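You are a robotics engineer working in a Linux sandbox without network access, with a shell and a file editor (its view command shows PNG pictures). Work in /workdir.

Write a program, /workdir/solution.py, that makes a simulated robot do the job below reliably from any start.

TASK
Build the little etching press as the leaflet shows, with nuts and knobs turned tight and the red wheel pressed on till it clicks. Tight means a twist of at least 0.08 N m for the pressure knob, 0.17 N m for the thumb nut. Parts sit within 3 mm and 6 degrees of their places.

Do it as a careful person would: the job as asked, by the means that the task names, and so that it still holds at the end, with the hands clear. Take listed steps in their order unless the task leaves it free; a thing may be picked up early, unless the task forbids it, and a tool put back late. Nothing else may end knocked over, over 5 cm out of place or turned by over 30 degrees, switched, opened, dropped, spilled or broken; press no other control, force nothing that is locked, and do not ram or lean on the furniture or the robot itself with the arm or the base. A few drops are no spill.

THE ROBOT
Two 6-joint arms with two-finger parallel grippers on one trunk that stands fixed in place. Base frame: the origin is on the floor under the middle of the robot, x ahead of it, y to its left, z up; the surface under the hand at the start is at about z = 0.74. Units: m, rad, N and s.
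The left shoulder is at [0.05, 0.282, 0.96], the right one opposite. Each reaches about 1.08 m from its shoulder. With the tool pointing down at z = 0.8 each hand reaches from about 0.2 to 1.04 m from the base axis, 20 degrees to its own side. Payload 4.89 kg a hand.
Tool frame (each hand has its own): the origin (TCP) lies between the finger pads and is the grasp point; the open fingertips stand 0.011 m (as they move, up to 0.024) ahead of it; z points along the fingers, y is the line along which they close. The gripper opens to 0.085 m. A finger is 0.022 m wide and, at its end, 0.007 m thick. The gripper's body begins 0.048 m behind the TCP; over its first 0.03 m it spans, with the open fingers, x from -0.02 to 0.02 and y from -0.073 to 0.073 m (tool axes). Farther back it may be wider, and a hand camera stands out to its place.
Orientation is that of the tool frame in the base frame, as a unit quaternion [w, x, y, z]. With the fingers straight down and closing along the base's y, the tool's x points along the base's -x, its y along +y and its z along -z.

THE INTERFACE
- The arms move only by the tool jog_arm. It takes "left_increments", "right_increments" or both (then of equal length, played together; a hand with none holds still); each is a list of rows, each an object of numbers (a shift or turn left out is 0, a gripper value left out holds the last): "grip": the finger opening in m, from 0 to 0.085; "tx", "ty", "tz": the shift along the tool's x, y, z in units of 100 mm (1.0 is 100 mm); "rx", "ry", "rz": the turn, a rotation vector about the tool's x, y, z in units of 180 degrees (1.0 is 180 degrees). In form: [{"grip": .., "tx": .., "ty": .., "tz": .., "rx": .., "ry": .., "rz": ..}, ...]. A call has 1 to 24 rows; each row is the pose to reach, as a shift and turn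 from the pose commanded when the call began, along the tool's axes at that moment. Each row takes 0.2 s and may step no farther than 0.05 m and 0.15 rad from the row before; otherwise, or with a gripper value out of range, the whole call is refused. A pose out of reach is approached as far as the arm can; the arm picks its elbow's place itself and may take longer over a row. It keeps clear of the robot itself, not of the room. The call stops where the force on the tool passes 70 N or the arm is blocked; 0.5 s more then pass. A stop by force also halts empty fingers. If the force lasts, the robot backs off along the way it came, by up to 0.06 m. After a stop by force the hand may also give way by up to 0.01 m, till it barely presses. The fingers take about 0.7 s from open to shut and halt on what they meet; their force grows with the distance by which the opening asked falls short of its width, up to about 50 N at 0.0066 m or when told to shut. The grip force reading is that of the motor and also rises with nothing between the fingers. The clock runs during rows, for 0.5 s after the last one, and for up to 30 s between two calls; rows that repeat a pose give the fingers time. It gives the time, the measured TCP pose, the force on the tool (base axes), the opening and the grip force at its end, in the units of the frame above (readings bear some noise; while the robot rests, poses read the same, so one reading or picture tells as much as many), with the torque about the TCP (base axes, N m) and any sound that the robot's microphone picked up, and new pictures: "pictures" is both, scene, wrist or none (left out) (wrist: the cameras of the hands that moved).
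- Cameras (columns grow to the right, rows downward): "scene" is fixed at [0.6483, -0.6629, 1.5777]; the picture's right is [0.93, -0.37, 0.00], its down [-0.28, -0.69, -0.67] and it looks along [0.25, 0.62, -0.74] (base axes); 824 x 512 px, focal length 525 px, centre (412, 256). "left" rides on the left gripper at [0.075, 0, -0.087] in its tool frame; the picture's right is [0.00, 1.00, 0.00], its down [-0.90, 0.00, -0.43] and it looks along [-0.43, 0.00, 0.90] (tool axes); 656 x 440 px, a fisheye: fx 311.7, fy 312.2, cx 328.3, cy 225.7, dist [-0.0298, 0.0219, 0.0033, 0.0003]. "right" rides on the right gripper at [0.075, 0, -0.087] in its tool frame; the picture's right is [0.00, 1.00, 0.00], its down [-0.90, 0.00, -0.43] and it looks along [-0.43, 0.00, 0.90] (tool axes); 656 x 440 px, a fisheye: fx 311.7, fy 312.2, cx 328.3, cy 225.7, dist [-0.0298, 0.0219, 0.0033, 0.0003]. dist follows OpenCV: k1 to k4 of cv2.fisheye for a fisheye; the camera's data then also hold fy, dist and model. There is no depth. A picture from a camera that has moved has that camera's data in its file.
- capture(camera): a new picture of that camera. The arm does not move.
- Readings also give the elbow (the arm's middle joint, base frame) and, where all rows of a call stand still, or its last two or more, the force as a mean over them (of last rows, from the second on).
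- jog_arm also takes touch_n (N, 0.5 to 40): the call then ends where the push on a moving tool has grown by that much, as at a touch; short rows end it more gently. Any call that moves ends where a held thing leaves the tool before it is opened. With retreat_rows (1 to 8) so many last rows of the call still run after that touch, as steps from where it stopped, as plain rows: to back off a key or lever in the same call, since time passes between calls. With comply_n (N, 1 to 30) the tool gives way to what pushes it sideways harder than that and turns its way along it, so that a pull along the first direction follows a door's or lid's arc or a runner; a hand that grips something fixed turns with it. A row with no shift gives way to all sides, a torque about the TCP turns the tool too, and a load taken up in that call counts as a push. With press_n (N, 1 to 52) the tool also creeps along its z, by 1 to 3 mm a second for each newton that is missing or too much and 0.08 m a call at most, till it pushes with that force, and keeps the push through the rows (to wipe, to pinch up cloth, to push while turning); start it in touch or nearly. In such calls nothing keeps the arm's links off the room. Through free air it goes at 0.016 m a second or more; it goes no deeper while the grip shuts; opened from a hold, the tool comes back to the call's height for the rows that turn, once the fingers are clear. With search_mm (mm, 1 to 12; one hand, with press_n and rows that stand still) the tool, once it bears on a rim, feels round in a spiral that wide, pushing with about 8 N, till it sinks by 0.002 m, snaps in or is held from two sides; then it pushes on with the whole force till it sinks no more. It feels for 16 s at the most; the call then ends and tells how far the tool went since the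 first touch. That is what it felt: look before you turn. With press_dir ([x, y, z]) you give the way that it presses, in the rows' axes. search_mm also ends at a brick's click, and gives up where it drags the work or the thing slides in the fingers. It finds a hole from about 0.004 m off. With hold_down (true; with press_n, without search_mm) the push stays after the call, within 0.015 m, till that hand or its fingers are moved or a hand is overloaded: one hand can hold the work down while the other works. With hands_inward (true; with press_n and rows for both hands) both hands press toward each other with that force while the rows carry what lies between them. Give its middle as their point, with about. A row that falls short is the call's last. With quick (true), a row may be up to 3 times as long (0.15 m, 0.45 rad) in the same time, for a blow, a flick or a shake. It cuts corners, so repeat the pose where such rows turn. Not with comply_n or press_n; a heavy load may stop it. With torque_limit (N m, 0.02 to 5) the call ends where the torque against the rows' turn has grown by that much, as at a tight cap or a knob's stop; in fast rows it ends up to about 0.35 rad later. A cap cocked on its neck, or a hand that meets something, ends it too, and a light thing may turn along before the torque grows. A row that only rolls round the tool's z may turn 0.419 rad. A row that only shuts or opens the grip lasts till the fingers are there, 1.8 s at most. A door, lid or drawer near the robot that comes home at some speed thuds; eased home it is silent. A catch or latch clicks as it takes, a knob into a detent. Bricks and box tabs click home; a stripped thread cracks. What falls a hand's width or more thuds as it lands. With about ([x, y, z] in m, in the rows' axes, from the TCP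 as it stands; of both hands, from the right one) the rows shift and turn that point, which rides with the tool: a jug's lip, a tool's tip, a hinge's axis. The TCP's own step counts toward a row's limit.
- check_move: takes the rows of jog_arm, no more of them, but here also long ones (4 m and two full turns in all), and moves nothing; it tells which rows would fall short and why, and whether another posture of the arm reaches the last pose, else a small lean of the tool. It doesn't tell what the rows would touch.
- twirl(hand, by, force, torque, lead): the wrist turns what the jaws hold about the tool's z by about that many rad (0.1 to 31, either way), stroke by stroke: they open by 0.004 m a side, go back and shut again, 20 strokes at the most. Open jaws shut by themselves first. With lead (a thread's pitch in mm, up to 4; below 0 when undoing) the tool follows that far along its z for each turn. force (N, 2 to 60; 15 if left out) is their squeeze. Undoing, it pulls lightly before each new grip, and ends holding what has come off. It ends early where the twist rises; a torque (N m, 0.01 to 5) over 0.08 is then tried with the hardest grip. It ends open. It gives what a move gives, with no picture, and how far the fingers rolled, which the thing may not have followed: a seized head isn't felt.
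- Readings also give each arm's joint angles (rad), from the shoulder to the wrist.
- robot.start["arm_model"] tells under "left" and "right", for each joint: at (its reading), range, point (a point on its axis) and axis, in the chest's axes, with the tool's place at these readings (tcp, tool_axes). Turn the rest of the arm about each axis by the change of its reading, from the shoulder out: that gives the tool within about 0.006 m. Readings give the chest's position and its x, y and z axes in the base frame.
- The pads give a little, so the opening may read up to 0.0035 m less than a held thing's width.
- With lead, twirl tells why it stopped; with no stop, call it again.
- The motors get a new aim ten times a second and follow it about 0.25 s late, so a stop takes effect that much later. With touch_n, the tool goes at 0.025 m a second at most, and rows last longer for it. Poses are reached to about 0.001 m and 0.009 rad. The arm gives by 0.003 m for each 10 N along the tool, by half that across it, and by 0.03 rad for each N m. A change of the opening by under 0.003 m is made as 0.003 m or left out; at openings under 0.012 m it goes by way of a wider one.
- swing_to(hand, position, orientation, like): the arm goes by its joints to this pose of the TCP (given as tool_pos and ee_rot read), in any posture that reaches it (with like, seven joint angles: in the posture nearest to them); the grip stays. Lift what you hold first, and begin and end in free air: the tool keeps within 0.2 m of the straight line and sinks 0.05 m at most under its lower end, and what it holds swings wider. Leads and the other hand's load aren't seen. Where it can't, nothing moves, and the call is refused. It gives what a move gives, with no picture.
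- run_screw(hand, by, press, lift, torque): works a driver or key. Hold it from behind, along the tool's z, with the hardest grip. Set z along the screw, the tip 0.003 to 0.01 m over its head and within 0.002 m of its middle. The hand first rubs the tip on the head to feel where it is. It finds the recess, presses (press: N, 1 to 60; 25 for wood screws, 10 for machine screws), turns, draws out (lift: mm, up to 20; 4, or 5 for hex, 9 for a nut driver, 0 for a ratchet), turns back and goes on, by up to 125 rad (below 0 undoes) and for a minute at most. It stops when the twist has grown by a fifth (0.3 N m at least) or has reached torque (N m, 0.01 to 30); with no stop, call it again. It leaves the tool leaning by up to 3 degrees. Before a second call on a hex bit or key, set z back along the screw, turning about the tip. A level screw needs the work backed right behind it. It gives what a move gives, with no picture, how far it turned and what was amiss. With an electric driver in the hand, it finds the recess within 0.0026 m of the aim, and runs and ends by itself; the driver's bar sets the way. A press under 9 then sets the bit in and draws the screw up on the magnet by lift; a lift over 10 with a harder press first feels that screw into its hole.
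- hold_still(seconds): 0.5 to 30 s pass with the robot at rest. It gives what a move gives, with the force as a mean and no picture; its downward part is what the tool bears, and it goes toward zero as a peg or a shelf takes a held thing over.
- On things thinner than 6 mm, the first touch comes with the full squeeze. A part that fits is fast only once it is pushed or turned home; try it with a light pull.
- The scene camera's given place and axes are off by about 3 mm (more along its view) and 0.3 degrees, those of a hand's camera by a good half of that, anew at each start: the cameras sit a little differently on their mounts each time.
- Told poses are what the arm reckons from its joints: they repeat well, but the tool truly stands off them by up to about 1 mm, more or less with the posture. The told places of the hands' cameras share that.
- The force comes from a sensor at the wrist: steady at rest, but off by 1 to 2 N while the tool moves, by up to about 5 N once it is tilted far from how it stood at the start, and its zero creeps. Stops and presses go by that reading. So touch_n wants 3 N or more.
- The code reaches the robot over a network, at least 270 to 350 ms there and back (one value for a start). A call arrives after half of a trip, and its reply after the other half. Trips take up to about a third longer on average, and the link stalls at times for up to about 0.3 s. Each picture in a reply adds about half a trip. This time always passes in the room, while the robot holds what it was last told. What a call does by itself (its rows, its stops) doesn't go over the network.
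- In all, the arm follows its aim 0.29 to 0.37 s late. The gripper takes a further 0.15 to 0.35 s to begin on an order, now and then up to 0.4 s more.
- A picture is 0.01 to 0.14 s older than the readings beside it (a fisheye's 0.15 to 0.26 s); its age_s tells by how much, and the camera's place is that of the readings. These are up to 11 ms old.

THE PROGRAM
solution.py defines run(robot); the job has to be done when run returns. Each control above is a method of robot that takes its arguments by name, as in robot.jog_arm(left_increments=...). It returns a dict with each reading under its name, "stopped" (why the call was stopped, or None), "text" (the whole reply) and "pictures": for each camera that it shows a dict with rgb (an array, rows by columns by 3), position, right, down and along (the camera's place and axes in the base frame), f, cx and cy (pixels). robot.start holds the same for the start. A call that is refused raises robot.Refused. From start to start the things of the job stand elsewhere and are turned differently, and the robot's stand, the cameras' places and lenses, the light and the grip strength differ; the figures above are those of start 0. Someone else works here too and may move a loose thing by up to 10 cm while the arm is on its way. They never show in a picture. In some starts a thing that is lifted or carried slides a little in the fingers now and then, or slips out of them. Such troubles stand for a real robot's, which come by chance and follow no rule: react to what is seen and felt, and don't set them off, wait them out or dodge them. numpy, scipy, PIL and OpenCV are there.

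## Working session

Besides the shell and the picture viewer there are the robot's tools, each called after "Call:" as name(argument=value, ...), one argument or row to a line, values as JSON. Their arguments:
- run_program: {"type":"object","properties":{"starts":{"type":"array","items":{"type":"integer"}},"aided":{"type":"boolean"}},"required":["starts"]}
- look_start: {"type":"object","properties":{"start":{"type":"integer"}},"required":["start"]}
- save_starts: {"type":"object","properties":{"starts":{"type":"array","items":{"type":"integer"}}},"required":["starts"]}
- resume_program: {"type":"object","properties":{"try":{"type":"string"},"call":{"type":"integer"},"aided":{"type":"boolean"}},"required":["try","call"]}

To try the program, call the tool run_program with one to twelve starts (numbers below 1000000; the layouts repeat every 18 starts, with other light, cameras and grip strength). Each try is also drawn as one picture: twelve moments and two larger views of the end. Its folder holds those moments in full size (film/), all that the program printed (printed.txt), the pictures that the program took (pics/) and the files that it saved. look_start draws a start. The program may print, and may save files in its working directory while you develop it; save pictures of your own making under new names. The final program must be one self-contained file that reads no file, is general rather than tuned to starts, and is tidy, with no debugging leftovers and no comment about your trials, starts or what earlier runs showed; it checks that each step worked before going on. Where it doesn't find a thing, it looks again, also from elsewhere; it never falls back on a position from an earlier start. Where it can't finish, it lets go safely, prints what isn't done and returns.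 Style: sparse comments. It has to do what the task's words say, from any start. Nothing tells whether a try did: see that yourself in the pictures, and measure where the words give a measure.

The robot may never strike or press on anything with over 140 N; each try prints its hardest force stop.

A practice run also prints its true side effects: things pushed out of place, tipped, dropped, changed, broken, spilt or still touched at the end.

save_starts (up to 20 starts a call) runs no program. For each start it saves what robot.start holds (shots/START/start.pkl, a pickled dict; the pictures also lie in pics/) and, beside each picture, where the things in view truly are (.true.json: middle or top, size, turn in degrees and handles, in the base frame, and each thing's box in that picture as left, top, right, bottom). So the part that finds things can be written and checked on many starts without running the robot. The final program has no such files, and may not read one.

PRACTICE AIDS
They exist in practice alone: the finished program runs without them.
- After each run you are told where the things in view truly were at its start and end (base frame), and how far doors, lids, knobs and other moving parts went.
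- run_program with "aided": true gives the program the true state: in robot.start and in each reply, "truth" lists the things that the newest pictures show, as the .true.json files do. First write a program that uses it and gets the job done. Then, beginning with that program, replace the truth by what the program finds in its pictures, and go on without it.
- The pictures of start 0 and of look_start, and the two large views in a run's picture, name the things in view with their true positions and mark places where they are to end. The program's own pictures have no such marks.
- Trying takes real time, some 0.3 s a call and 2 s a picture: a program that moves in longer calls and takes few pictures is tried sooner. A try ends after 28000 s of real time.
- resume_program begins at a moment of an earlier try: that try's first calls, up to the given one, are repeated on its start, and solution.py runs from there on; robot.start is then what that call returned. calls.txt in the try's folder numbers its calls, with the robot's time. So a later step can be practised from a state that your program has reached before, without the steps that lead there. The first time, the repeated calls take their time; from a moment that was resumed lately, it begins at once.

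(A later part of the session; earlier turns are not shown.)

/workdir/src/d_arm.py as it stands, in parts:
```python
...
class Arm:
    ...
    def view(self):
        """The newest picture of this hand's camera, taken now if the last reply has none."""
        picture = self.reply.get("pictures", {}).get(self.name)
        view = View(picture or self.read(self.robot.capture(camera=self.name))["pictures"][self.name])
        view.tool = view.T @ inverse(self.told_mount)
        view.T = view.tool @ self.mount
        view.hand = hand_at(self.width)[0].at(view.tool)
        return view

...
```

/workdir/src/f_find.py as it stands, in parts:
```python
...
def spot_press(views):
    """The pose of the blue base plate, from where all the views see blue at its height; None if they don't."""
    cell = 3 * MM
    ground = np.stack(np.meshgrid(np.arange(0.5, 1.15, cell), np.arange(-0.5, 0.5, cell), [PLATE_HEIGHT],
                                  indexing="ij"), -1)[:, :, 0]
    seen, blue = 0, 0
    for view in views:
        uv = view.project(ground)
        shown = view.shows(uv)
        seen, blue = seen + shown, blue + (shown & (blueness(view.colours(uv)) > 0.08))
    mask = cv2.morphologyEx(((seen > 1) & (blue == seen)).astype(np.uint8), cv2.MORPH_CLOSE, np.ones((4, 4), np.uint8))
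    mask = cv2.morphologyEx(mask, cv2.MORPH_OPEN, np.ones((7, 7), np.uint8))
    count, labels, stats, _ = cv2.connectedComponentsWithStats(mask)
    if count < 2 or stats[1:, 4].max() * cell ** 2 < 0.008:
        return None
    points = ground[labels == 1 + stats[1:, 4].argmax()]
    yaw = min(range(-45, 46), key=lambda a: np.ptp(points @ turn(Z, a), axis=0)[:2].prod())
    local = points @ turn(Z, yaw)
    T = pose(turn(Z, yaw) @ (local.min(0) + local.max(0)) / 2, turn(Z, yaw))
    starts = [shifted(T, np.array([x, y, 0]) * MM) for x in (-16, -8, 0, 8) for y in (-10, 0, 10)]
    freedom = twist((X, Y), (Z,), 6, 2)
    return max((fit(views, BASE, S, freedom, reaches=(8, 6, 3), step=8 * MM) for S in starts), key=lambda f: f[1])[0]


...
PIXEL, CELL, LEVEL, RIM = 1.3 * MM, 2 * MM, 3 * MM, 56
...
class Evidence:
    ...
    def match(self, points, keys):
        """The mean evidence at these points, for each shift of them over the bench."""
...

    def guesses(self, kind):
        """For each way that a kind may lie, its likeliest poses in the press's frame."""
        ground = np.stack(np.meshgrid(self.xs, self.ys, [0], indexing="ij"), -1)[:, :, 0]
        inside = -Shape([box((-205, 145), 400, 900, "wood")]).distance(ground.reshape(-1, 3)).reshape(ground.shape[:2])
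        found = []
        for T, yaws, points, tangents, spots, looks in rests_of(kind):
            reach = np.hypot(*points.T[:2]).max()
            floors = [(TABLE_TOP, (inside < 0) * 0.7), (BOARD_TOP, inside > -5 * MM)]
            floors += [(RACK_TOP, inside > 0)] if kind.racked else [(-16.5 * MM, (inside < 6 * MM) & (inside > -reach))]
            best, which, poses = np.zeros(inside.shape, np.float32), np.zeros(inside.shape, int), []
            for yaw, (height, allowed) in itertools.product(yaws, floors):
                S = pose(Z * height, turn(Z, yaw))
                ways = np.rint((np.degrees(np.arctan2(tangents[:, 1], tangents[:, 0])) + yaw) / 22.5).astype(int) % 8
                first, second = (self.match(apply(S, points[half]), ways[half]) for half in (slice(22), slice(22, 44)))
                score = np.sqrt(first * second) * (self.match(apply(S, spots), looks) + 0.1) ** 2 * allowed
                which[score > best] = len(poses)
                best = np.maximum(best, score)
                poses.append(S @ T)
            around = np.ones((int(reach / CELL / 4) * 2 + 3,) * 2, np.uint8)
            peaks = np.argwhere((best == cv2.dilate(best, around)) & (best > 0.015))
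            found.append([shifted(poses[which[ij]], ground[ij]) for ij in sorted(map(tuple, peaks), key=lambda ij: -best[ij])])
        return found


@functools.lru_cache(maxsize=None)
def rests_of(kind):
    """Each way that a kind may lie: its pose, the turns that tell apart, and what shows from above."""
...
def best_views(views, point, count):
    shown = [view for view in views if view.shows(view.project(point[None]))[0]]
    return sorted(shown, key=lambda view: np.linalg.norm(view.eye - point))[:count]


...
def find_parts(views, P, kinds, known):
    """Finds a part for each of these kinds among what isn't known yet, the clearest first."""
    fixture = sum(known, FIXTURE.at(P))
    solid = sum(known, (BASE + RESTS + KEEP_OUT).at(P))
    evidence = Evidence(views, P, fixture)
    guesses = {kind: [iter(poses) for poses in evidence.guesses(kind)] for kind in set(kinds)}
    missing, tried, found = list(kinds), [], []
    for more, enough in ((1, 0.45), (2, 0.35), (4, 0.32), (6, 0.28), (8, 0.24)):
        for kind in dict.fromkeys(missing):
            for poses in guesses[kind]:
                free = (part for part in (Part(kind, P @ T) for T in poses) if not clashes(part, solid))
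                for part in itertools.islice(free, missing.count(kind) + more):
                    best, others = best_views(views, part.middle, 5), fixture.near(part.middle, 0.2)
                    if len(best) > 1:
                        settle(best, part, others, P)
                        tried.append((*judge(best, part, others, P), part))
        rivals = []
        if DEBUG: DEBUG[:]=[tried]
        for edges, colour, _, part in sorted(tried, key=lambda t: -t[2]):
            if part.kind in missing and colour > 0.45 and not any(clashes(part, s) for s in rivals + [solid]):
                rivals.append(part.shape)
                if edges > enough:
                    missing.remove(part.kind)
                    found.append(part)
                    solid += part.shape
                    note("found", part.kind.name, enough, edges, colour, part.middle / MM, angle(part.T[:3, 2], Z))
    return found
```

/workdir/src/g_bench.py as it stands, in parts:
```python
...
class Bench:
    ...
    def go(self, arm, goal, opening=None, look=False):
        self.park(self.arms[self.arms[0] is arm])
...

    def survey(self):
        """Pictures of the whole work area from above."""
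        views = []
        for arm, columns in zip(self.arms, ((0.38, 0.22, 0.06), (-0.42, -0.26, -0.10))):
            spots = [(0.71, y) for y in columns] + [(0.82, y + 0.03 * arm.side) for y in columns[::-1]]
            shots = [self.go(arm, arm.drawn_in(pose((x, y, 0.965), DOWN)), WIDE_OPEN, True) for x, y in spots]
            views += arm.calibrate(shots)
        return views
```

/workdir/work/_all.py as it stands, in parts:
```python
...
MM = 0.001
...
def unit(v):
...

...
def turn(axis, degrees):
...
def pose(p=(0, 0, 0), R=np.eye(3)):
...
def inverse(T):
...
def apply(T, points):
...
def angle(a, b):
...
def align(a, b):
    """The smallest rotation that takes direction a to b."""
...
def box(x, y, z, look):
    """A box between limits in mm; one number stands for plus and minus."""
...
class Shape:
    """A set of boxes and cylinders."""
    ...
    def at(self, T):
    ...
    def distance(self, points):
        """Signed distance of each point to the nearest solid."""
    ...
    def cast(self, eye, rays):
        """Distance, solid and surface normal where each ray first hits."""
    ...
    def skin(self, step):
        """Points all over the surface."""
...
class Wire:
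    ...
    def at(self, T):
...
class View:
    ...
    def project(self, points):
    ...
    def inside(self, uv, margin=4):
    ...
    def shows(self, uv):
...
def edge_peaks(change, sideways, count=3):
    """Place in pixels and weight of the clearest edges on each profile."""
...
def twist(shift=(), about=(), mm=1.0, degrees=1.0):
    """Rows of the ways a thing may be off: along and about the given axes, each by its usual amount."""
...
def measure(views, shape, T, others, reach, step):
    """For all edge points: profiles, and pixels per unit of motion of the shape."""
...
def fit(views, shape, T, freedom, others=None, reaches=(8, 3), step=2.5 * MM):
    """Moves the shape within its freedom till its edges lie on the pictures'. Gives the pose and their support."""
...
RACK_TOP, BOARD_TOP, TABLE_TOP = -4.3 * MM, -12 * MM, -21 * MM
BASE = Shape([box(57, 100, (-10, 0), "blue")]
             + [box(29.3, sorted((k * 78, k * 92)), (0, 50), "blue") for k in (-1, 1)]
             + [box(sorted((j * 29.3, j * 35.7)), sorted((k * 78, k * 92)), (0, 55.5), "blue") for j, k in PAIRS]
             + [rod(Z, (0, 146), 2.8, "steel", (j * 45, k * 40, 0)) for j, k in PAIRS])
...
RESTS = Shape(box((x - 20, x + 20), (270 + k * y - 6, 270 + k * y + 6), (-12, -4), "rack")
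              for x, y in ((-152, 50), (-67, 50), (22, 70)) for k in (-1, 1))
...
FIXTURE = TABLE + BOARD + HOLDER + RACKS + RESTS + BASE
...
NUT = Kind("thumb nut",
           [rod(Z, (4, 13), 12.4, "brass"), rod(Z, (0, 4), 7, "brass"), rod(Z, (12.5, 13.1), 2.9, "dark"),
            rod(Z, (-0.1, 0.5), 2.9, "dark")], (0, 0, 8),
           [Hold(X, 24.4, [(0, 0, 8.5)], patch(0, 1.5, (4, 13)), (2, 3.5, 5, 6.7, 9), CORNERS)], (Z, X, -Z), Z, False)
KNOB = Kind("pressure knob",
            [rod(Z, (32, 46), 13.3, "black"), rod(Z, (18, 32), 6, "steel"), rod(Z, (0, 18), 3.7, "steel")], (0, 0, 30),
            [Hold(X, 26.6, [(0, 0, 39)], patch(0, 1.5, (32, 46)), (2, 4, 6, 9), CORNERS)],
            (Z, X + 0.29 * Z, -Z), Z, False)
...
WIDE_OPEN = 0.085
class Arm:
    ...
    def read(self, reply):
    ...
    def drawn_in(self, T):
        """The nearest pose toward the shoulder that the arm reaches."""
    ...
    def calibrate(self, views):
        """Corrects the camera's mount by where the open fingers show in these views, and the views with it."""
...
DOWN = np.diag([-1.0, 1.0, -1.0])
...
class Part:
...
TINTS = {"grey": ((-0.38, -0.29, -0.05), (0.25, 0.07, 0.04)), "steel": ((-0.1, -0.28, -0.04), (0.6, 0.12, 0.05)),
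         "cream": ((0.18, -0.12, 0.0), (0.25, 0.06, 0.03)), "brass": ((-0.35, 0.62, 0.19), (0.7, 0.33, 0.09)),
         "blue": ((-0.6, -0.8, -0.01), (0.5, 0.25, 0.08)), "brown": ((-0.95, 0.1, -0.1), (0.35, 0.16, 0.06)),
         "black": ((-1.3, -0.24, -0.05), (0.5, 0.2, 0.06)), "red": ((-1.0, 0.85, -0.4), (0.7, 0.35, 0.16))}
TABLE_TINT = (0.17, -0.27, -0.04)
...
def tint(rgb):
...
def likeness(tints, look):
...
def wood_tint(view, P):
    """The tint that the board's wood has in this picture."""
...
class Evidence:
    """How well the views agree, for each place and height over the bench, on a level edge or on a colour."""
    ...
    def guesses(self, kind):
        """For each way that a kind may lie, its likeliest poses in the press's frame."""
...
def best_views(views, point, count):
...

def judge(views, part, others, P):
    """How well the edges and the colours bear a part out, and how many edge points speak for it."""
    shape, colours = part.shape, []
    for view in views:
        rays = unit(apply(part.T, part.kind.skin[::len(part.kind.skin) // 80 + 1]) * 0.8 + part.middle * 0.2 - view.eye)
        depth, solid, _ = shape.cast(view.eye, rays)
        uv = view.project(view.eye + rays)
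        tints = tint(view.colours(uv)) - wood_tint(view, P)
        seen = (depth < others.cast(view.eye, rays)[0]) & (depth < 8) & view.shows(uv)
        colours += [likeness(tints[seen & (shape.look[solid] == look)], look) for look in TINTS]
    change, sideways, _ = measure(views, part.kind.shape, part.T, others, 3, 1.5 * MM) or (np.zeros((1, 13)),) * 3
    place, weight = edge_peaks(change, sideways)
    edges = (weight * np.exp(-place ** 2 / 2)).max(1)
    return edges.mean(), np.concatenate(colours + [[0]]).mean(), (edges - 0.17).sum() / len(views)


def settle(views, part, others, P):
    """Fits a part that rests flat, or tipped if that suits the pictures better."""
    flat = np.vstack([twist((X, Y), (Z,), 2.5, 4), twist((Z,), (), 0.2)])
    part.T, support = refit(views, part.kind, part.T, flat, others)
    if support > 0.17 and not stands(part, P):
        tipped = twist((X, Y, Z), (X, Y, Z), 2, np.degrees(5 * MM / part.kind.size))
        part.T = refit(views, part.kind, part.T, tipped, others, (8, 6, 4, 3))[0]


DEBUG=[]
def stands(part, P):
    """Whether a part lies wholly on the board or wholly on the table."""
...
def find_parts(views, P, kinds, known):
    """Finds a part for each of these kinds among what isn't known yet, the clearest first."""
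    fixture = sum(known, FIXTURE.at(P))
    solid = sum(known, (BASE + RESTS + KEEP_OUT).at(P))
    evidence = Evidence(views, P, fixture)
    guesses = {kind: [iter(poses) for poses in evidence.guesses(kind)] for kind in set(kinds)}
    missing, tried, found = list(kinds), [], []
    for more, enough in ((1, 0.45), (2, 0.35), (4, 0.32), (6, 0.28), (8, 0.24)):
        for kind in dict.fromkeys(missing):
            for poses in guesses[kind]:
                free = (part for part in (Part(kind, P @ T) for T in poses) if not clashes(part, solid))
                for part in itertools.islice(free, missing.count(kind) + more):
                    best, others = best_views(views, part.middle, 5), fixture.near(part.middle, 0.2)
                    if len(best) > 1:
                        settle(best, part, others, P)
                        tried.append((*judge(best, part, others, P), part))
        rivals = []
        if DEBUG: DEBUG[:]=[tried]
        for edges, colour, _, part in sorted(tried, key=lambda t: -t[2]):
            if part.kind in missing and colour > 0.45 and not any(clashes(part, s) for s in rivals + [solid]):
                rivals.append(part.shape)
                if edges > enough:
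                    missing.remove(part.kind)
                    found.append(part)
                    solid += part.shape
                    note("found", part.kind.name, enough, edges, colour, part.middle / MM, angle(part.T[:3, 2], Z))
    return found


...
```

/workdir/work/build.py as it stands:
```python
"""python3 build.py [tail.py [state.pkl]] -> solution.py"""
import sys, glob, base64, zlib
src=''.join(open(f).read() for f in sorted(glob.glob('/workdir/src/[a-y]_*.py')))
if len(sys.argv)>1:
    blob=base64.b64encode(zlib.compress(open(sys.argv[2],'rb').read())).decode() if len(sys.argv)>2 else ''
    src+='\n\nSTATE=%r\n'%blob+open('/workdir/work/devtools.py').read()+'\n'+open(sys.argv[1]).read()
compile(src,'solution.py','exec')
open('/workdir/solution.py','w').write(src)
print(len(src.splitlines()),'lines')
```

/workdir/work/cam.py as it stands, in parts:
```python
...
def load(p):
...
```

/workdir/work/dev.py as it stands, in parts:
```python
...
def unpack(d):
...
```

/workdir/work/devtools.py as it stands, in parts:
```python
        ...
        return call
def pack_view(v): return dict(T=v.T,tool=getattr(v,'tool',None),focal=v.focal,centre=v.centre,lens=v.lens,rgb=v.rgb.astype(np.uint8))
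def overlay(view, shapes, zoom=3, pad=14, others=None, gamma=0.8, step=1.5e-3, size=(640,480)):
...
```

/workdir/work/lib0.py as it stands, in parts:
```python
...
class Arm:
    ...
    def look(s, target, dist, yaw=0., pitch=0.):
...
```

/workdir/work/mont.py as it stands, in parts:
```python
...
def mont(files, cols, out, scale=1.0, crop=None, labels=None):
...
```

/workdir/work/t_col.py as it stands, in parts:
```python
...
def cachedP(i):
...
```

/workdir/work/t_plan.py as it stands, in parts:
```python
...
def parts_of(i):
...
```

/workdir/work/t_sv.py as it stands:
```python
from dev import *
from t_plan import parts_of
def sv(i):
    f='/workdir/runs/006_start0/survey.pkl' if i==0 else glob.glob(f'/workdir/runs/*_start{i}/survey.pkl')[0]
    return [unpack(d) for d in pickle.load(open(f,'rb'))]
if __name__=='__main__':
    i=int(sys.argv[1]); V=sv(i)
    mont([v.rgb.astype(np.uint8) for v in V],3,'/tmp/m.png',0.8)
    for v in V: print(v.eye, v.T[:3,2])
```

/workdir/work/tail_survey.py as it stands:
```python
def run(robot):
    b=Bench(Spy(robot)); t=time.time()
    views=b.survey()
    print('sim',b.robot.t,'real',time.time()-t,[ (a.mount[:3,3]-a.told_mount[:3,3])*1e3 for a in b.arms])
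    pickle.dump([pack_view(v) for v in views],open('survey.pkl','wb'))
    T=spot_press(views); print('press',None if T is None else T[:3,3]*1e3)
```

```bash
cd /workdir; python3 - <<'E'
p='src/f_find.py'; s=open(p).read()
old=s[s.index('def judge('):s.index('def settle(')]
s=s.replace(old,'''def judge(views, part, others, P):
    """How well the edges and the poorest colour bear a part out, and how much speaks for it in all."""
    shape, looks, tints = part.shape, [], []
    points = apply(part.T, part.kind.skin[::len(part.kind.skin) // 500 + 1]) * 0.85 + part.middle * 0.15
    for view in views:
        rays, uv = unit(points - view.eye), view.project(points)
        depth, solid, _ = shape.cast(view.eye, rays)
        seen = (depth < others.cast(view.eye, rays)[0]) & (depth < 8) & view.shows(uv)
        looks.append(shape.look[solid[seen]])
        tints.append(tint(view.colours(uv)[seen]) - wood_tint(view, P))
    looks, tints = np.concatenate(looks), np.vstack(tints)
    colours = np.array([likeness(tints[looks == look], look).mean() for look in TINTS if (looks == look).sum() > 5])
    found = measure(views, part.kind.shape, part.T, others, 3, 1.5 * MM)
    if not found or not len(colours):
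        return 0.0, 0.0, 0.0
    place, weight = edge_peaks(*found[:2])
    edges = (weight * np.exp(-place ** 2 / 2)).max(1)
    if DEBUG: part.colours=colours
    return edges.mean(), colours.min(), (edges - 0.17).sum() / len(views) * (1 + (colours - 0.35).sum())


''')
s=s.replace('''"red": ((-1.0, 0.85, -0.4), (0.7, 0.35, 0.16))}''','''"red": ((-1.0, 0.85, -0.4), (0.7, 0.35, 0.16)),
         "slate": ((-0.55, -0.1, -0.01), (0.5, 0.25, 0.08))}''').replace('colour > 0.45','colour > 0.2')
open(p,'w').write(s)
E
cd work; cat > t_d3.py <<'E'
from t_g import *
import _all
_all.DEBUG.append(0); _all.note=lambda *w,**k: None
KINDS=[s.kind for s in _all.STEPS]
i=int(sys.argv[1]); V=sv(i); P=cachedP(i); P0,parts=parts_of(i)
F=find_parts(V,P,KINDS,[])
print([k.name for k in set(KINDS) if KINDS.count(k)>sum(p.kind is k for p in F)])
for q in parts+[p for p in F if p.kind is KNOB]:
    r=sorted([t for t in _all.DEBUG[0] if np.linalg.norm(t[3].middle-q.middle)<0.018],key=lambda t:-t[2])[:4]
    print(q.kind.name,q.middle,round(angle(q.T[:3,2],Z)),*[f'[{t[3].kind.name[-5:]} u{angle(t[3].T[:3,2],Z):.0f} {t[0]:.2f} {t[3].colours} {t[2]:.0f}]' for t in r])
E
export OMP_NUM_THREADS=1 OPENBLAS_NUM_THREADS=1; python3 t_d3.py 4 & (sleep 2; python3 t_d3.py 7 >/tmp/b); wait; cat /tmp/b
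```

```text
['press bed']
drive roller [ 0.92 -0.11  0.77] 0 [oller u0 0.41 [0.72 0.84] 137]
top roller [ 0.92 -0.18  0.77] 0 [oller u0 0.40 [0.67] 87] [oller u0 0.35 [0.67 0.07] 64]
press bed [0.87 0.33 0.76] 0
grey felt [0.78 0.33 0.76] 0 [ felt u0 0.52 [0.88] 219]
cream felt [0.69 0.33 0.76] 0 [ felt u0 0.74 [0.89] 360]
side frame [0.95 0.4  0.81] 0 [frame u0 0.64 [0.88] 275]
bearing block [0.69 0.22 0.76] 0 [block u0 0.51 [0.74 0.53] 95] [block u180 0.47 [0.68] 77] [block u90 0.29 [0.57 0.05] 20] [block u90 0.26 [0.56 0.01] 13]
bridge bar [ 0.69 -0.03  0.75] 0 [e bar u0 0.57 [0.79 0.36] 190] [e bar u180 0.56 [0.68] 129] [e bar u90 0.31 [0.72 0.62] 61]
side frame [0.95 0.26 0.81] 0 [frame u0 0.58 [0.88] 236]
bearing block [ 0.66 -0.21  0.76] 0 [block u0 0.48 [0.78 0.46] 86] [block u180 0.36 [0.71] 50] [block u90 0.27 [0.65 0.1 ] 18] [block u90 0.27 [0.69 0.01] 17]
bridge bar [ 0.77 -0.29  0.75] 0 [e bar u0 0.67 [0.77 0.53] 268] [e bar u180 0.63 [0.67] 158] [e bar u90 0.32 [0.65 0.44] 61]
thumb nut [ 0.71 -0.1   0.76] 0 [b nut u0 0.67 [0.7] 66] [b nut u180 0.40 [0.69] 44]
thumb nut [ 0.83 -0.17  0.76] 0 [b nut u0 0.52 [0.92] 56] [b nut u180 0.28 [0.88] 25] [b nut u90 0.19 [0.87] 4]
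thumb nut [ 0.71 -0.2   0.76] 0 [b nut u0 0.58 [0.92] 62] [b nut u180 0.32 [0.89] 34] [b nut u90 0.19 [0.86] 3] [block u180 0.11 [0.77] -18]
thumb nut [ 0.65 -0.31  0.76] 0 [b nut u1 0.60 [0.84] 63] [b nut u178 0.41 [0.81] 51] [b nut u100 0.27 [0.8] 20] [block u91 0.24 [0.76 0.01] 13]
pressure knob [ 0.62 -0.11  0.76] 59 [ knob u65 0.42 [0.96 0.78] 74] [ knob u171 0.20 [0.44 0.56] 7] [ knob u180 0.14 [0.98 0.41] -11] [ knob u180 0.12 [0.97 0.15] -13]
red wheel [ 0.93 -0.27  0.78] 0 [wheel u0 0.49 [0.78] 70] [wheel u0 0.25 [0.46] 16]
pressure knob [ 0.85 -0.3   0.76] 74 [ knob u74 0.46 [0.79 0.68] 74] [ knob u180 0.21 [0.41 0.6 ] 9]
pressure knob [ 0.63 -0.11  0.76] 65 [ knob u65 0.42 [0.96 0.78] 74] [ knob u171 0.20 [0.44 0.56] 7] [ knob u180 0.14 [0.98 0.41] -11] [ knob u180 0.12 [0.97 0.15] -13]
[]
drive roller [ 0.92 -0.11  0.77] 0 [oller u0 0.38 [0.72 0.82] 120] [oller u0 0.39 [0.72] 81]
top roller [ 0.92 -0.18  0.77] 0 [oller u0 0.35 [0.69] 69] [oller u0 0.33 [0.72 0.03] 52] [ knob u180 0.16 [0.89 0.1 ] -3]
press bed [0.87 0.33 0.76] 0 [s bed u0 0.60 [0.91] 323]
grey felt [0.78 0.33 0.76] 0 [ felt u0 0.50 [0.9] 212]
cream felt [0.69 0.33 0.76] 0 [ felt u0 0.73 [0.9] 355]
side frame [0.95 0.4  0.81] 0 [frame u0 0.55 [0.87] 214]
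bearing block [0.75 0.13 0.76] 0 [block u0 0.39 [0.68 0.49] 59] [block u180 0.34 [0.64] 42] [block u90 0.24 [0.56 0.02] 12] [block u90 0.21 [0.55 0.51] 9]
bridge bar [0.72 0.06 0.75] 0 [e bar u0 0.56 [0.82 0.33] 188] [e bar u180 0.56 [0.7] 134] [e bar u90 0.28 [0.7  0.38] 45]
side frame [0.95 0.26 0.81] 0 [frame u0 0.56 [0.86] 210]
bearing block [ 0.74 -0.27  0.76] 0 [block u0 0.50 [0.81 0.54] 106] [block u180 0.37 [0.74] 58] [block u90 0.26 [0.67 0.01] 17] [block u90 0.25 [0.64 0.01] 14]
bridge bar [ 0.84 -0.28  0.75] 0 [e bar u0 0.55 [0.81 0.41] 201] [e bar u180 0.54 [0.71] 134] [e bar u90 0.26 [0.74 0.09] 30]
thumb nut [ 0.65 -0.    0.76] 0 [b nut u5 0.58 [0.74] 56] [b nut u174 0.36 [0.7] 38]
thumb nut [ 0.72 -0.01  0.76] 0 [b nut u0 0.55 [0.75] 51] [b nut u180 0.35 [0.73] 35] [block u90 0.20 [0.64 0.05] 6] [b nut u90 0.17 [0.65] 1]
thumb nut [ 0.63 -0.19  0.75] 20 [b nut u22 0.53 [0.74] 51] [b nut u158 0.32 [0.68] 26] [b nut u98 0.26 [0.65] 15]
thumb nut [ 0.63 -0.1   0.75] 90 [e bar u1 0.27 [0.78 0.35] 38] [block u89 0.42 [0.19] 38] [block u116 0.31 [0.26 0.83] 33] [block u12 0.33 [0.3 0.3] 23]
pressure knob [ 0.76 -0.18  0.76] 74 [ knob u74 0.42 [0.77 0.67] 65] [ knob u180 0.15 [0.61 0.24] -4]
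red wheel [ 0.93 -0.27  0.78] 0 [wheel u0 0.50 [0.8] 73] [wheel u0 0.23 [0.41] 11]
pressure knob [ 0.77 -0.18  0.76] 74 [ knob u74 0.42 [0.77 0.67] 65] [ knob u180 0.17 [0.46 0.39] -1] [ knob u180 0.15 [0.61 0.24] -4]
pressure knob [ 0.66 -0.29  0.76] 75 [ knob u75 0.38 [0.65 0.77] 61] [ knob u171 0.25 [0.49 0.64] 21]
```

```bash
cd /workdir; python3 - <<'E'
p='src/f_find.py'; s=open(p).read()
s=s.replace('''            floors += [(RACK_TOP, inside > 0)] if kind.racked else [(-16.5 * MM, (inside < 6 * MM) & (inside > -reach))]
''','''            if kind.racked:
                floors[1:] = [(RACK_TOP, on_rests), (BOARD_TOP, (inside > 0) & ~on_rests)]
            else:
                floors.append(((TABLE_TOP + BOARD_TOP) / 2, (inside < 6 * MM) & (inside > -reach)))
''')
s=s.replace('''        found = []
        for T, yaws,''','''        on_rests = RESTS.distance(ground.reshape(-1, 3)).reshape(inside.shape) < 0.07
        found = []
        for T, yaws,''')
s=s.replace('''    shown = [view for view in views if view.shows(view.project(point[None]))[0]]
    return sorted(shown, key=lambda view: np.linalg.norm(view.eye - point))[:count]
''','''    """The nearest views of a point, all from the same camera."""
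    shown = sorted((v for v in views if v.shows(v.project(point[None]))[0]), key=lambda v: np.linalg.norm(v.eye - point))
    return [view for view in shown if view.camera == shown[0].camera][:count]
''')
open(p,'w').write(s)
p='src/d_arm.py'; s=open(p).read()
s=s.replace("        view.tool = view.T @ inverse(self.told_mount)\n","        view.camera, view.tool = self.name, view.T @ inverse(self.told_mount)\n")
open(p,'w').write(s)
p='work/t_sv.py'; s=open(p).read()
s=s.replace("    return [unpack(d) for d in pickle.load(open(f,'rb'))]","    V=[unpack(d) for d in pickle.load(open(f,'rb'))]\n    for k,v in enumerate(V): v.camera=k//6\n    return V")
open(p,'w').write(s)
E
cd work; sed -i 's/\[:4\]$/[:int(os.environ.get("N",4))]/' t_d3.py
export OMP_NUM_THREADS=1 OPENBLAS_NUM_THREADS=1; N=2 python3 t_d3.py 8 & (sleep 2; N=9 python3 t_d3.py 7 | grep -E 'nut|^\[' >/tmp/b); wait; cat /tmp/b
```

```text
[]
drive roller [ 0.92 -0.06  0.77] 0 [oller u0 0.42 [0.68 0.86] 138] [oller u0 0.42 [0.7] 85]
top roller [ 0.92 -0.13  0.77] 0 [oller u0 0.42 [0.68] 89] [oller u0 0.37 [0.66 0.06] 63]
press bed [0.87 0.38 0.76] 0 [s bed u0 0.60 [0.94] 354]
grey felt [0.78 0.38 0.76] 0 [ felt u0 0.55 [0.95] 251]
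cream felt [0.69 0.38 0.76] 0 [ felt u0 0.72 [0.96] 358]
side frame [0.95 0.45 0.81] 0 [frame u0 0.59 [0.83] 246]
bearing block [0.76 0.12 0.76] 0 [block u0 0.45 [0.7  0.59] 88] [block u180 0.38 [0.64] 57]
bridge bar [ 0.72 -0.    0.75] 0 [e bar u0 0.56 [0.65 0.3 ] 160] [e bar u180 0.53 [0.64] 118]
side frame [0.95 0.31 0.81] 0 [frame u0 0.63 [0.83] 277]
bearing block [0.76 0.2  0.76] 0 [block u0 0.48 [0.77 0.55] 97] [block u180 0.38 [0.7] 57]
bridge bar [ 0.86 -0.23  0.75] 0 [e bar u0 0.61 [0.78 0.36] 216] [e bar u180 0.59 [0.71] 150]
thumb nut [0.68 0.1  0.76] 0 [b nut u0 0.66 [0.63] 62] [b nut u180 0.41 [0.62] 45]
thumb nut [ 0.75 -0.07  0.76] 0 [b nut u0 0.68 [0.87] 73] [b nut u180 0.36 [0.85] 40]
thumb nut [ 0.63 -0.21  0.75] 90 [b nut u89 0.43 [0.62] 33] [b nut u173 0.28 [0.41] 17]
thumb nut [0.74 0.07 0.76] 0 [b nut u0 0.61 [0.76] 61] [b nut u180 0.38 [0.73] 41]
pressure knob [ 0.8  -0.13  0.76] 74 [ knob u74 0.49 [0.69 0.65] 77] [ knob u180 0.26 [0.48 0.48] 20]
red wheel [ 0.93 -0.22  0.78] 0 [wheel u0 0.66 [0.74] 83] [wheel u0 0.27 [0.42] 18]
pressure knob [ 0.8  -0.12  0.76] 74 [ knob u74 0.49 [0.69 0.65] 77] [ knob u180 0.26 [0.48 0.48] 20]
pressure knob [ 0.76 -0.26  0.76] 74 [ knob u74 0.43 [0.72 0.7 ] 65] [ knob u180 0.23 [0.45 0.49] 12]
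[]
bearing block [0.75 0.13 0.76] 0 [block u0 0.42 [0.69 0.48] 69] [block u180 0.36 [0.64] 49] [block u90 0.27 [0.6  0.02] 16] [b nut u0 0.23 [0.55] 8] [block u90 0.21 [0.54 0.3 ] 8] [b nut u180 0.21 [0.55] 7] [b nut u90 0.21 [0.57] 6] [b nut u0 0.21 [0.56] 5] [block u0 0.17 [0.32 0.62] 0]
bearing block [ 0.74 -0.27  0.76] 0 [block u0 0.50 [0.81 0.54] 106] [block u180 0.37 [0.74] 58] [block u90 0.26 [0.67 0.01] 17] [block u90 0.25 [0.64 0.01] 14] [b nut u90 0.20 [0.73] 4] [b nut u0 0.19 [0.57] 2] [b nut u180 0.18 [0.68] 2] [b nut u0 0.18 [0.66] 1]
thumb nut [ 0.65 -0.    0.76] 0 [b nut u4 0.60 [0.66] 56] [b nut u175 0.39 [0.62] 41]
thumb nut [ 0.72 -0.01  0.76] 0 [b nut u0 0.62 [0.88] 68] [b nut u180 0.30 [0.8] 28] [b nut u90 0.27 [0.85] 22] [block u90 0.19 [0.75 0.02] 4] [block u90 0.15 [0.8] -5] [block u180 0.13 [0.72] -10]
thumb nut [ 0.63 -0.19  0.75] 20 [b nut u21 0.59 [0.74] 59] [b nut u161 0.35 [0.66] 34] [b nut u100 0.27 [0.63] 15]
thumb nut [ 0.63 -0.1   0.75] 90 [block u89 0.43 [0.3] 48] [e bar u0 0.28 [0.78 0.34] 40] [block u105 0.36 [0.39] 34] [block u176 0.32 [0.39] 25] [block u6 0.32 [0.3  0.21] 21] [block u19 0.30 [0.3  0.19] 21] [b nut u158 0.31 [0.43] 21] [block u83 0.31 [0.28 0.21] 17] [b nut u33 0.32 [0.4] 15]
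```

```bash
cd /workdir/work; cat > t_d4.py <<'E'
from t_g import *
import _all
_all.DEBUG.append(0)
i=7; V=sv(i); P=cachedP(i); P0,parts=parts_of(i)
q=[p for p in parts if p.kind is NUT and p.T[2,2]<0.1][0]
fx=FIXTURE.at(P); E=Evidence(V,P,fx); ims=[]
for r,g in enumerate(E.guesses(NUT)):
    for n,T in enumerate(g):
        p=Part(NUT,P@T)
        if np.linalg.norm(p.middle-q.middle)<0.012:
            vs=best_views(V,p.middle,5); a=(p.middle-q.middle)*1e3,p.T[:3,2].copy(); S=p.shape
            settle(vs,p,fx,P); print(r,n,*a,stands(p,P),(p.middle-q.middle)*1e3,p.T[:3,2],judge(vs,p,fx,P),len(vs))
            if r==1: ims+=[overlay(v,[S,p.shape],size=(250,200)) for v in vs[:5]]
p=Part(NUT,pose(q.middle+X*.008,align(Z,unit([-1,-.12,0])))); settle(vs,p,fx,P); print(stands(p,P),(p.middle-q.middle)*1e3,p.T[:3,2],judge(vs,p,fx,P))
ims+=[overlay(v,[p.shape],size=(250,200)) for v in vs[:5]]
mont(ims,len(vs),'/tmp/m.png')
E
python3 t_d4.py
```

```text
0 11 [3.46 0.49 0.22] [ 0. -0.  1.] False [ 1.16  1.45 -3.36] [ 0.02 -0.54  0.84] (np.float64(0.3242719666407722), np.float32(0.39584187), np.float64(14.68231234386329)) 3
1 9 [-0.53  2.47  4.41] [ 1.  0. -0.] False [ 3.79 -0.37  0.19] [ 0.88 -0.31  0.35] (np.float64(0.25510465147409966), np.float32(0.45594114), np.float64(9.976798267178765)) 3
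1 13 [-0.51 -5.53  4.41] [-1. -0.  0.] False [ 9.19 -6.16  5.15] [-1.   -0.03  0.01] (np.float64(0.34235330769496874), np.float32(0.15567714), np.float64(12.543788394242952)) 3
2 5 [-0.56  0.48 -7.27] [-0.  0. -1.] False [ 1.11  2.1  -6.56] [ 0.09 -0.36 -0.93] (np.float64(0.3105747925858506), np.float32(0.42951357), np.float64(20.739493758845924)) 3
True [-0.73 -1.   -0.02] [-0.99 -0.11  0.  ] (np.float64(0.3753245604072757), np.float32(0.5509556), np.float64(24.987349582020524))
```

View /tmp/m.png

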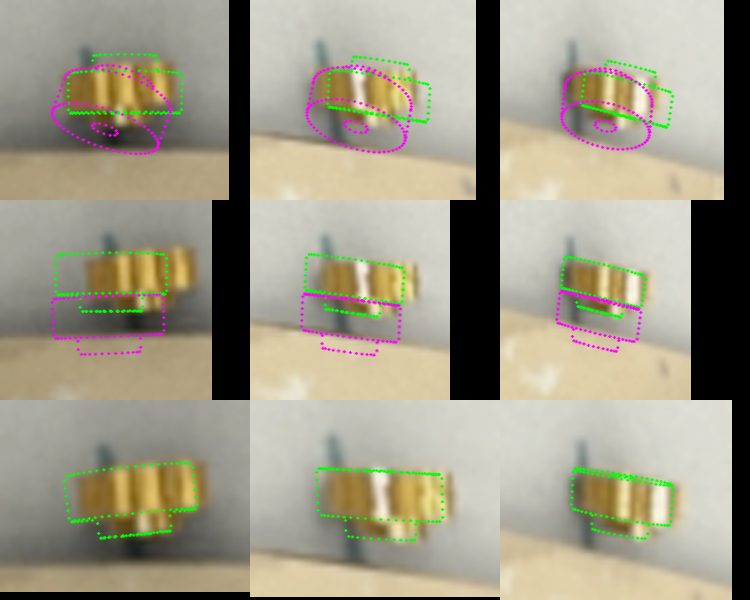

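```bash
cd /workdir; python3 - <<'E'
p='src/f_find.py'; s=open(p).read()
old=s[s.index('    def guesses('):s.index('@functools.lru_cache(maxsize=None)\ndef rests_of')]
s=s.replace(old,'''    def guesses(self, kind, rest):
        """The likeliest poses, in the press's frame, of a kind that lies in this way."""
        T, yaws, points, tangents, spots, looks = rest
        ground = np.stack(np.meshgrid(self.xs, self.ys, [0], indexing="ij"), -1)[:, :, 0]
        inside = -Shape([box((-205, 145), 400, 900, "wood")]).distance(ground.reshape(-1, 3)).reshape(ground.shape[:2])
        racks = (RESTS.distance(ground.reshape(-1, 3)).reshape(inside.shape) < 0.07) & kind.racked
        reach, found = np.hypot(*points.T[:2]).max(), []
        floors = [(TABLE_TOP, (inside < 0) * (0.7 if reach > 0.04 else 1)), (BOARD_TOP, (inside > -5 * MM) & ~racks),
                  (RACK_TOP, racks) if kind.racked else (-16.5 * MM, ((inside < 6 * MM) & (inside > -reach)) * 0.85)]
        for height, allowed in floors:
            best, best_yaw = np.zeros((2,) + inside.shape, np.float32)
            for yaw in yaws:
                S = pose(Z * height, turn(Z, yaw))
                ways = np.rint((np.degrees(np.arctan2(tangents[:, 1], tangents[:, 0])) + yaw) / 22.5).astype(int) % 8
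                first, second = (self.match(apply(S, points[half]), ways[half]) for half in (slice(22), slice(22, 44)))
                score = np.sqrt(first * second) * (self.match(apply(S, spots), looks) + 0.1) ** 2
                best_yaw[score > best] = yaw
                best = np.maximum(best, score)
            best = (best * allowed).astype(np.float32)
            around = np.ones((int(reach / CELL / 4) * 2 + 3,) * 2, np.uint8)
            found += [(best[i, j], pose(ground[i, j] + Z * height, turn(Z, best_yaw[i, j])) @ T)
                      for i, j in np.argwhere((best == cv2.dilate(best, around)) & (best > 0.02))]
        return (T for _, T in sorted(found, key=lambda f: -f[0]))


''')
s=s.replace("[iter(poses) for poses in evidence.guesses(kind)]","[evidence.guesses(kind, rest) for rest in rests_of(kind)]")
s=s.replace('''    colours = np.array([likeness(tints[looks == look], look).mean() for look in TINTS if (looks == look).sum() > 5])
''','''    shown = sorted((look for look in TINTS if (looks == look).sum() > 5), key=lambda look: -(looks == look).sum())
    colours = np.array([likeness(tints[looks == look], look).mean() for look in shown])
''')
s=s.replace('''    """How well the edges and the poorest colour bear a part out, and how much speaks for it in all."""''','''    """How well the edges bear a part out, whether its colours do, and how much speaks for it in all."""''')
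s=s.replace("return edges.mean(), colours.min(), (edges","return edges.mean(), colours[0] > 0.48 and colours.min() > 0.17, (edges").replace("return 0.0, 0.0, 0.0","return 0.0, False, 0.0")
s=s.replace("and colour > 0.2 and","and colour and")
open(p,'w').write(s)
E
cd work; export OMP_NUM_THREADS=1 OPENBLAS_NUM_THREADS=1 RIV=1; python3 t_f.py 0 1 2 3 4 5 6 & (sleep 2; python3 t_f.py 7 8 9 10 11 13 >/tmp/b); wait; cat /tmp/b
```

```text
0 18 49s pressure knob r0.45 e0.49 c1.00 d? u97/0; top roller r0.32 e0.41 c1.00 d[-0.7 -0.5 -0.5] u0/0
1 18 61s thumb nut r0.45 e0.61 c1.00 d[ 0.3 -0.1 -0.7] u4/0; thumb nut r0.45 e0.57 c1.00 d[ 0.7  0.4 -0.7] u6/0; pressure knob r0.35 e0.44 c1.00 d? u74/74
2 18 49s top roller r0.32 e0.35 c1.00 d[-0.5  0.1  0.1] u0/0; pressure knob r0.32 e0.34 c1.00 d? u72/74
3 18 40s pressure knob r0.45 e0.49 c1.00 d[-0.3 -0.   0.8] u73/67; pressure knob r0.45 e0.47 c1.00 d? u74/67; top roller r0.32 e0.38 c1.00 d[-0.7  0.1 -0. ] u0/0
4 18 46s press bed r0.45 e0.61 c1.00 d[-2.2 -1.3 -0.2] u0/0; pressure knob r0.45 e0.47 c1.00 d[-0.7 -0.2 -0.1] u65/59; pressure knob r0.45 e0.51 c1.00 d? u74/59; top roller r0.32 e0.40 c1.00 d[-0.6 -0.4  0.2] u0/0
      [(95, 'bearing b', 0), (77, 'bearing b', 180), (20, 'bearing b', 90)]
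5 18 42s pressure knob r0.45 e0.47 c1.00 d? u74/74; top roller r0.32 e0.39 c1.00 d[ 1.  -0.9  0. ] u0/0
6 18 44s pressure knob r0.45 e0.49 c1.00 d[0.3 0.1 0.5] u73/67; pressure knob r0.45 e0.50 c1.00 d? u74/67
      [(134, 'bearing b', 1), (111, 'bearing b', 178), (51, 'bearing b', 93)]
7 17 51s press bed r0.45 e0.60 c1.00 d[-2.9  0.8 -1.5] u0/0; side frame r0.45 e0.61 c1.00 d[-2.6  1.  -1.6] u0/0; side frame r0.45 e0.56 c1.00 d[-2.1  1.1 -1.8] u0/0; red wheel r0.45 e0.65 c1.00 d[ 2.7 -0.  -0.9] u0/0; thumb nut r0.45 e0.60 c1.00 d[-0.7 -0.  -1.3] u4/0; pressure knob r0.35 e0.41 c1.00 d? u75/74; top roller r0.32 e0.35 c1.00 d[ 0.3 -0.1 -0.9] u0/0
8 18 62s pressure knob r0.35 e0.43 c1.00 d? u74/74
9 18 44s red wheel r0.45 e0.67 c1.00 d[0.6 2.5 1. ] u0/0; top roller r0.28 e0.42 c1.00 d[-1.   0.2  0.9] u0/0; pressure knob r0.28 e0.28 c1.00 d? u72/74
10 18 46s pressure knob r0.35 e0.37 c1.00 d? u82/74; drive roller r0.32 e0.32 c1.00 d[-0.8  0.  -0.6] u0/0; top roller r0.24 e0.24 c1.00 d? u1/0
11 18 43s pressure knob r0.35 e0.42 c1.00 d? u74/74
13 18 45s bearing block r0.35 e0.41 c1.00 d[ 0.6 -4.3 -1.7] u11/22; pressure knob r0.35 e0.41 c1.00 d? u74/74
      [(64, 'bearing b', 11), (55, 'bearing b', 173), (50, 'bearing b', 173)]
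```

```bash
cd /workdir; python3 - <<'E'
p='src/g_bench.py'; s=open(p).read()
old=s[s.index('    def survey('):]
s=s.replace(old,'''    def survey(self, attempt=0):
        """Pictures of the whole work area from above; each attempt takes them from other places."""
        views, R = [], turn(Z, (0, 30, -30)[attempt % 3]) @ DOWN
        for arm, ys in zip(self.arms, ((0.40, 0.24, 0.08), (-0.40, -0.24, -0.08))):
            spots = [(x, y + stagger - 0.04 * (attempt % 2))
                     for x, stagger, order in ((0.63, -0.03, 1), (0.73, 0.03, -1), (0.82, 0, 1)) for y in ys[::order]]
            shots = [self.go(arm, arm.drawn_in(pose((x, y, 0.965), R)), WIDE_OPEN, True) for x, y in spots]
            views += arm.calibrate(shots)
        return views
''')
open(p,'w').write(s)
p='src/f_find.py'; s=open(p).read()
s=s.replace('''    freedom = twist((X, Y), (Z,), 6, 2)
    return max((fit(views, BASE, S, freedom, reaches=(8, 6, 3), step=8 * MM) for S in starts), key=lambda f: f[1])[0]
''','''    views = sorted(views, key=lambda view: np.linalg.norm(view.eye - T[:3, 3] + 0.1 * X))
    freedom = twist((X, Y), (Z,), 6, 2)
    T = max((fit(views[:4], BASE, S, freedom, reaches=(8, 6, 3), step=8 * MM) for S in starts), key=lambda f: f[1])[0]
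    return fit(views[:10], BASE, T, np.vstack([twist((X, Y), (Z,), 1, 0.3), twist((Z,), (), 0.3)]), None, (4, 3), 4 * MM)[0]
''')
open(p,'w').write(s)
p='work/devtools.py'; s=open(p).read()
s=s.replace("return dict(T=v.T,","return dict(camera=getattr(v,'camera',None),T=v.T,")
open(p,'w').write(s)
E
cd work; python3 build.py tail_survey.py
```

```text
1358 lines
```

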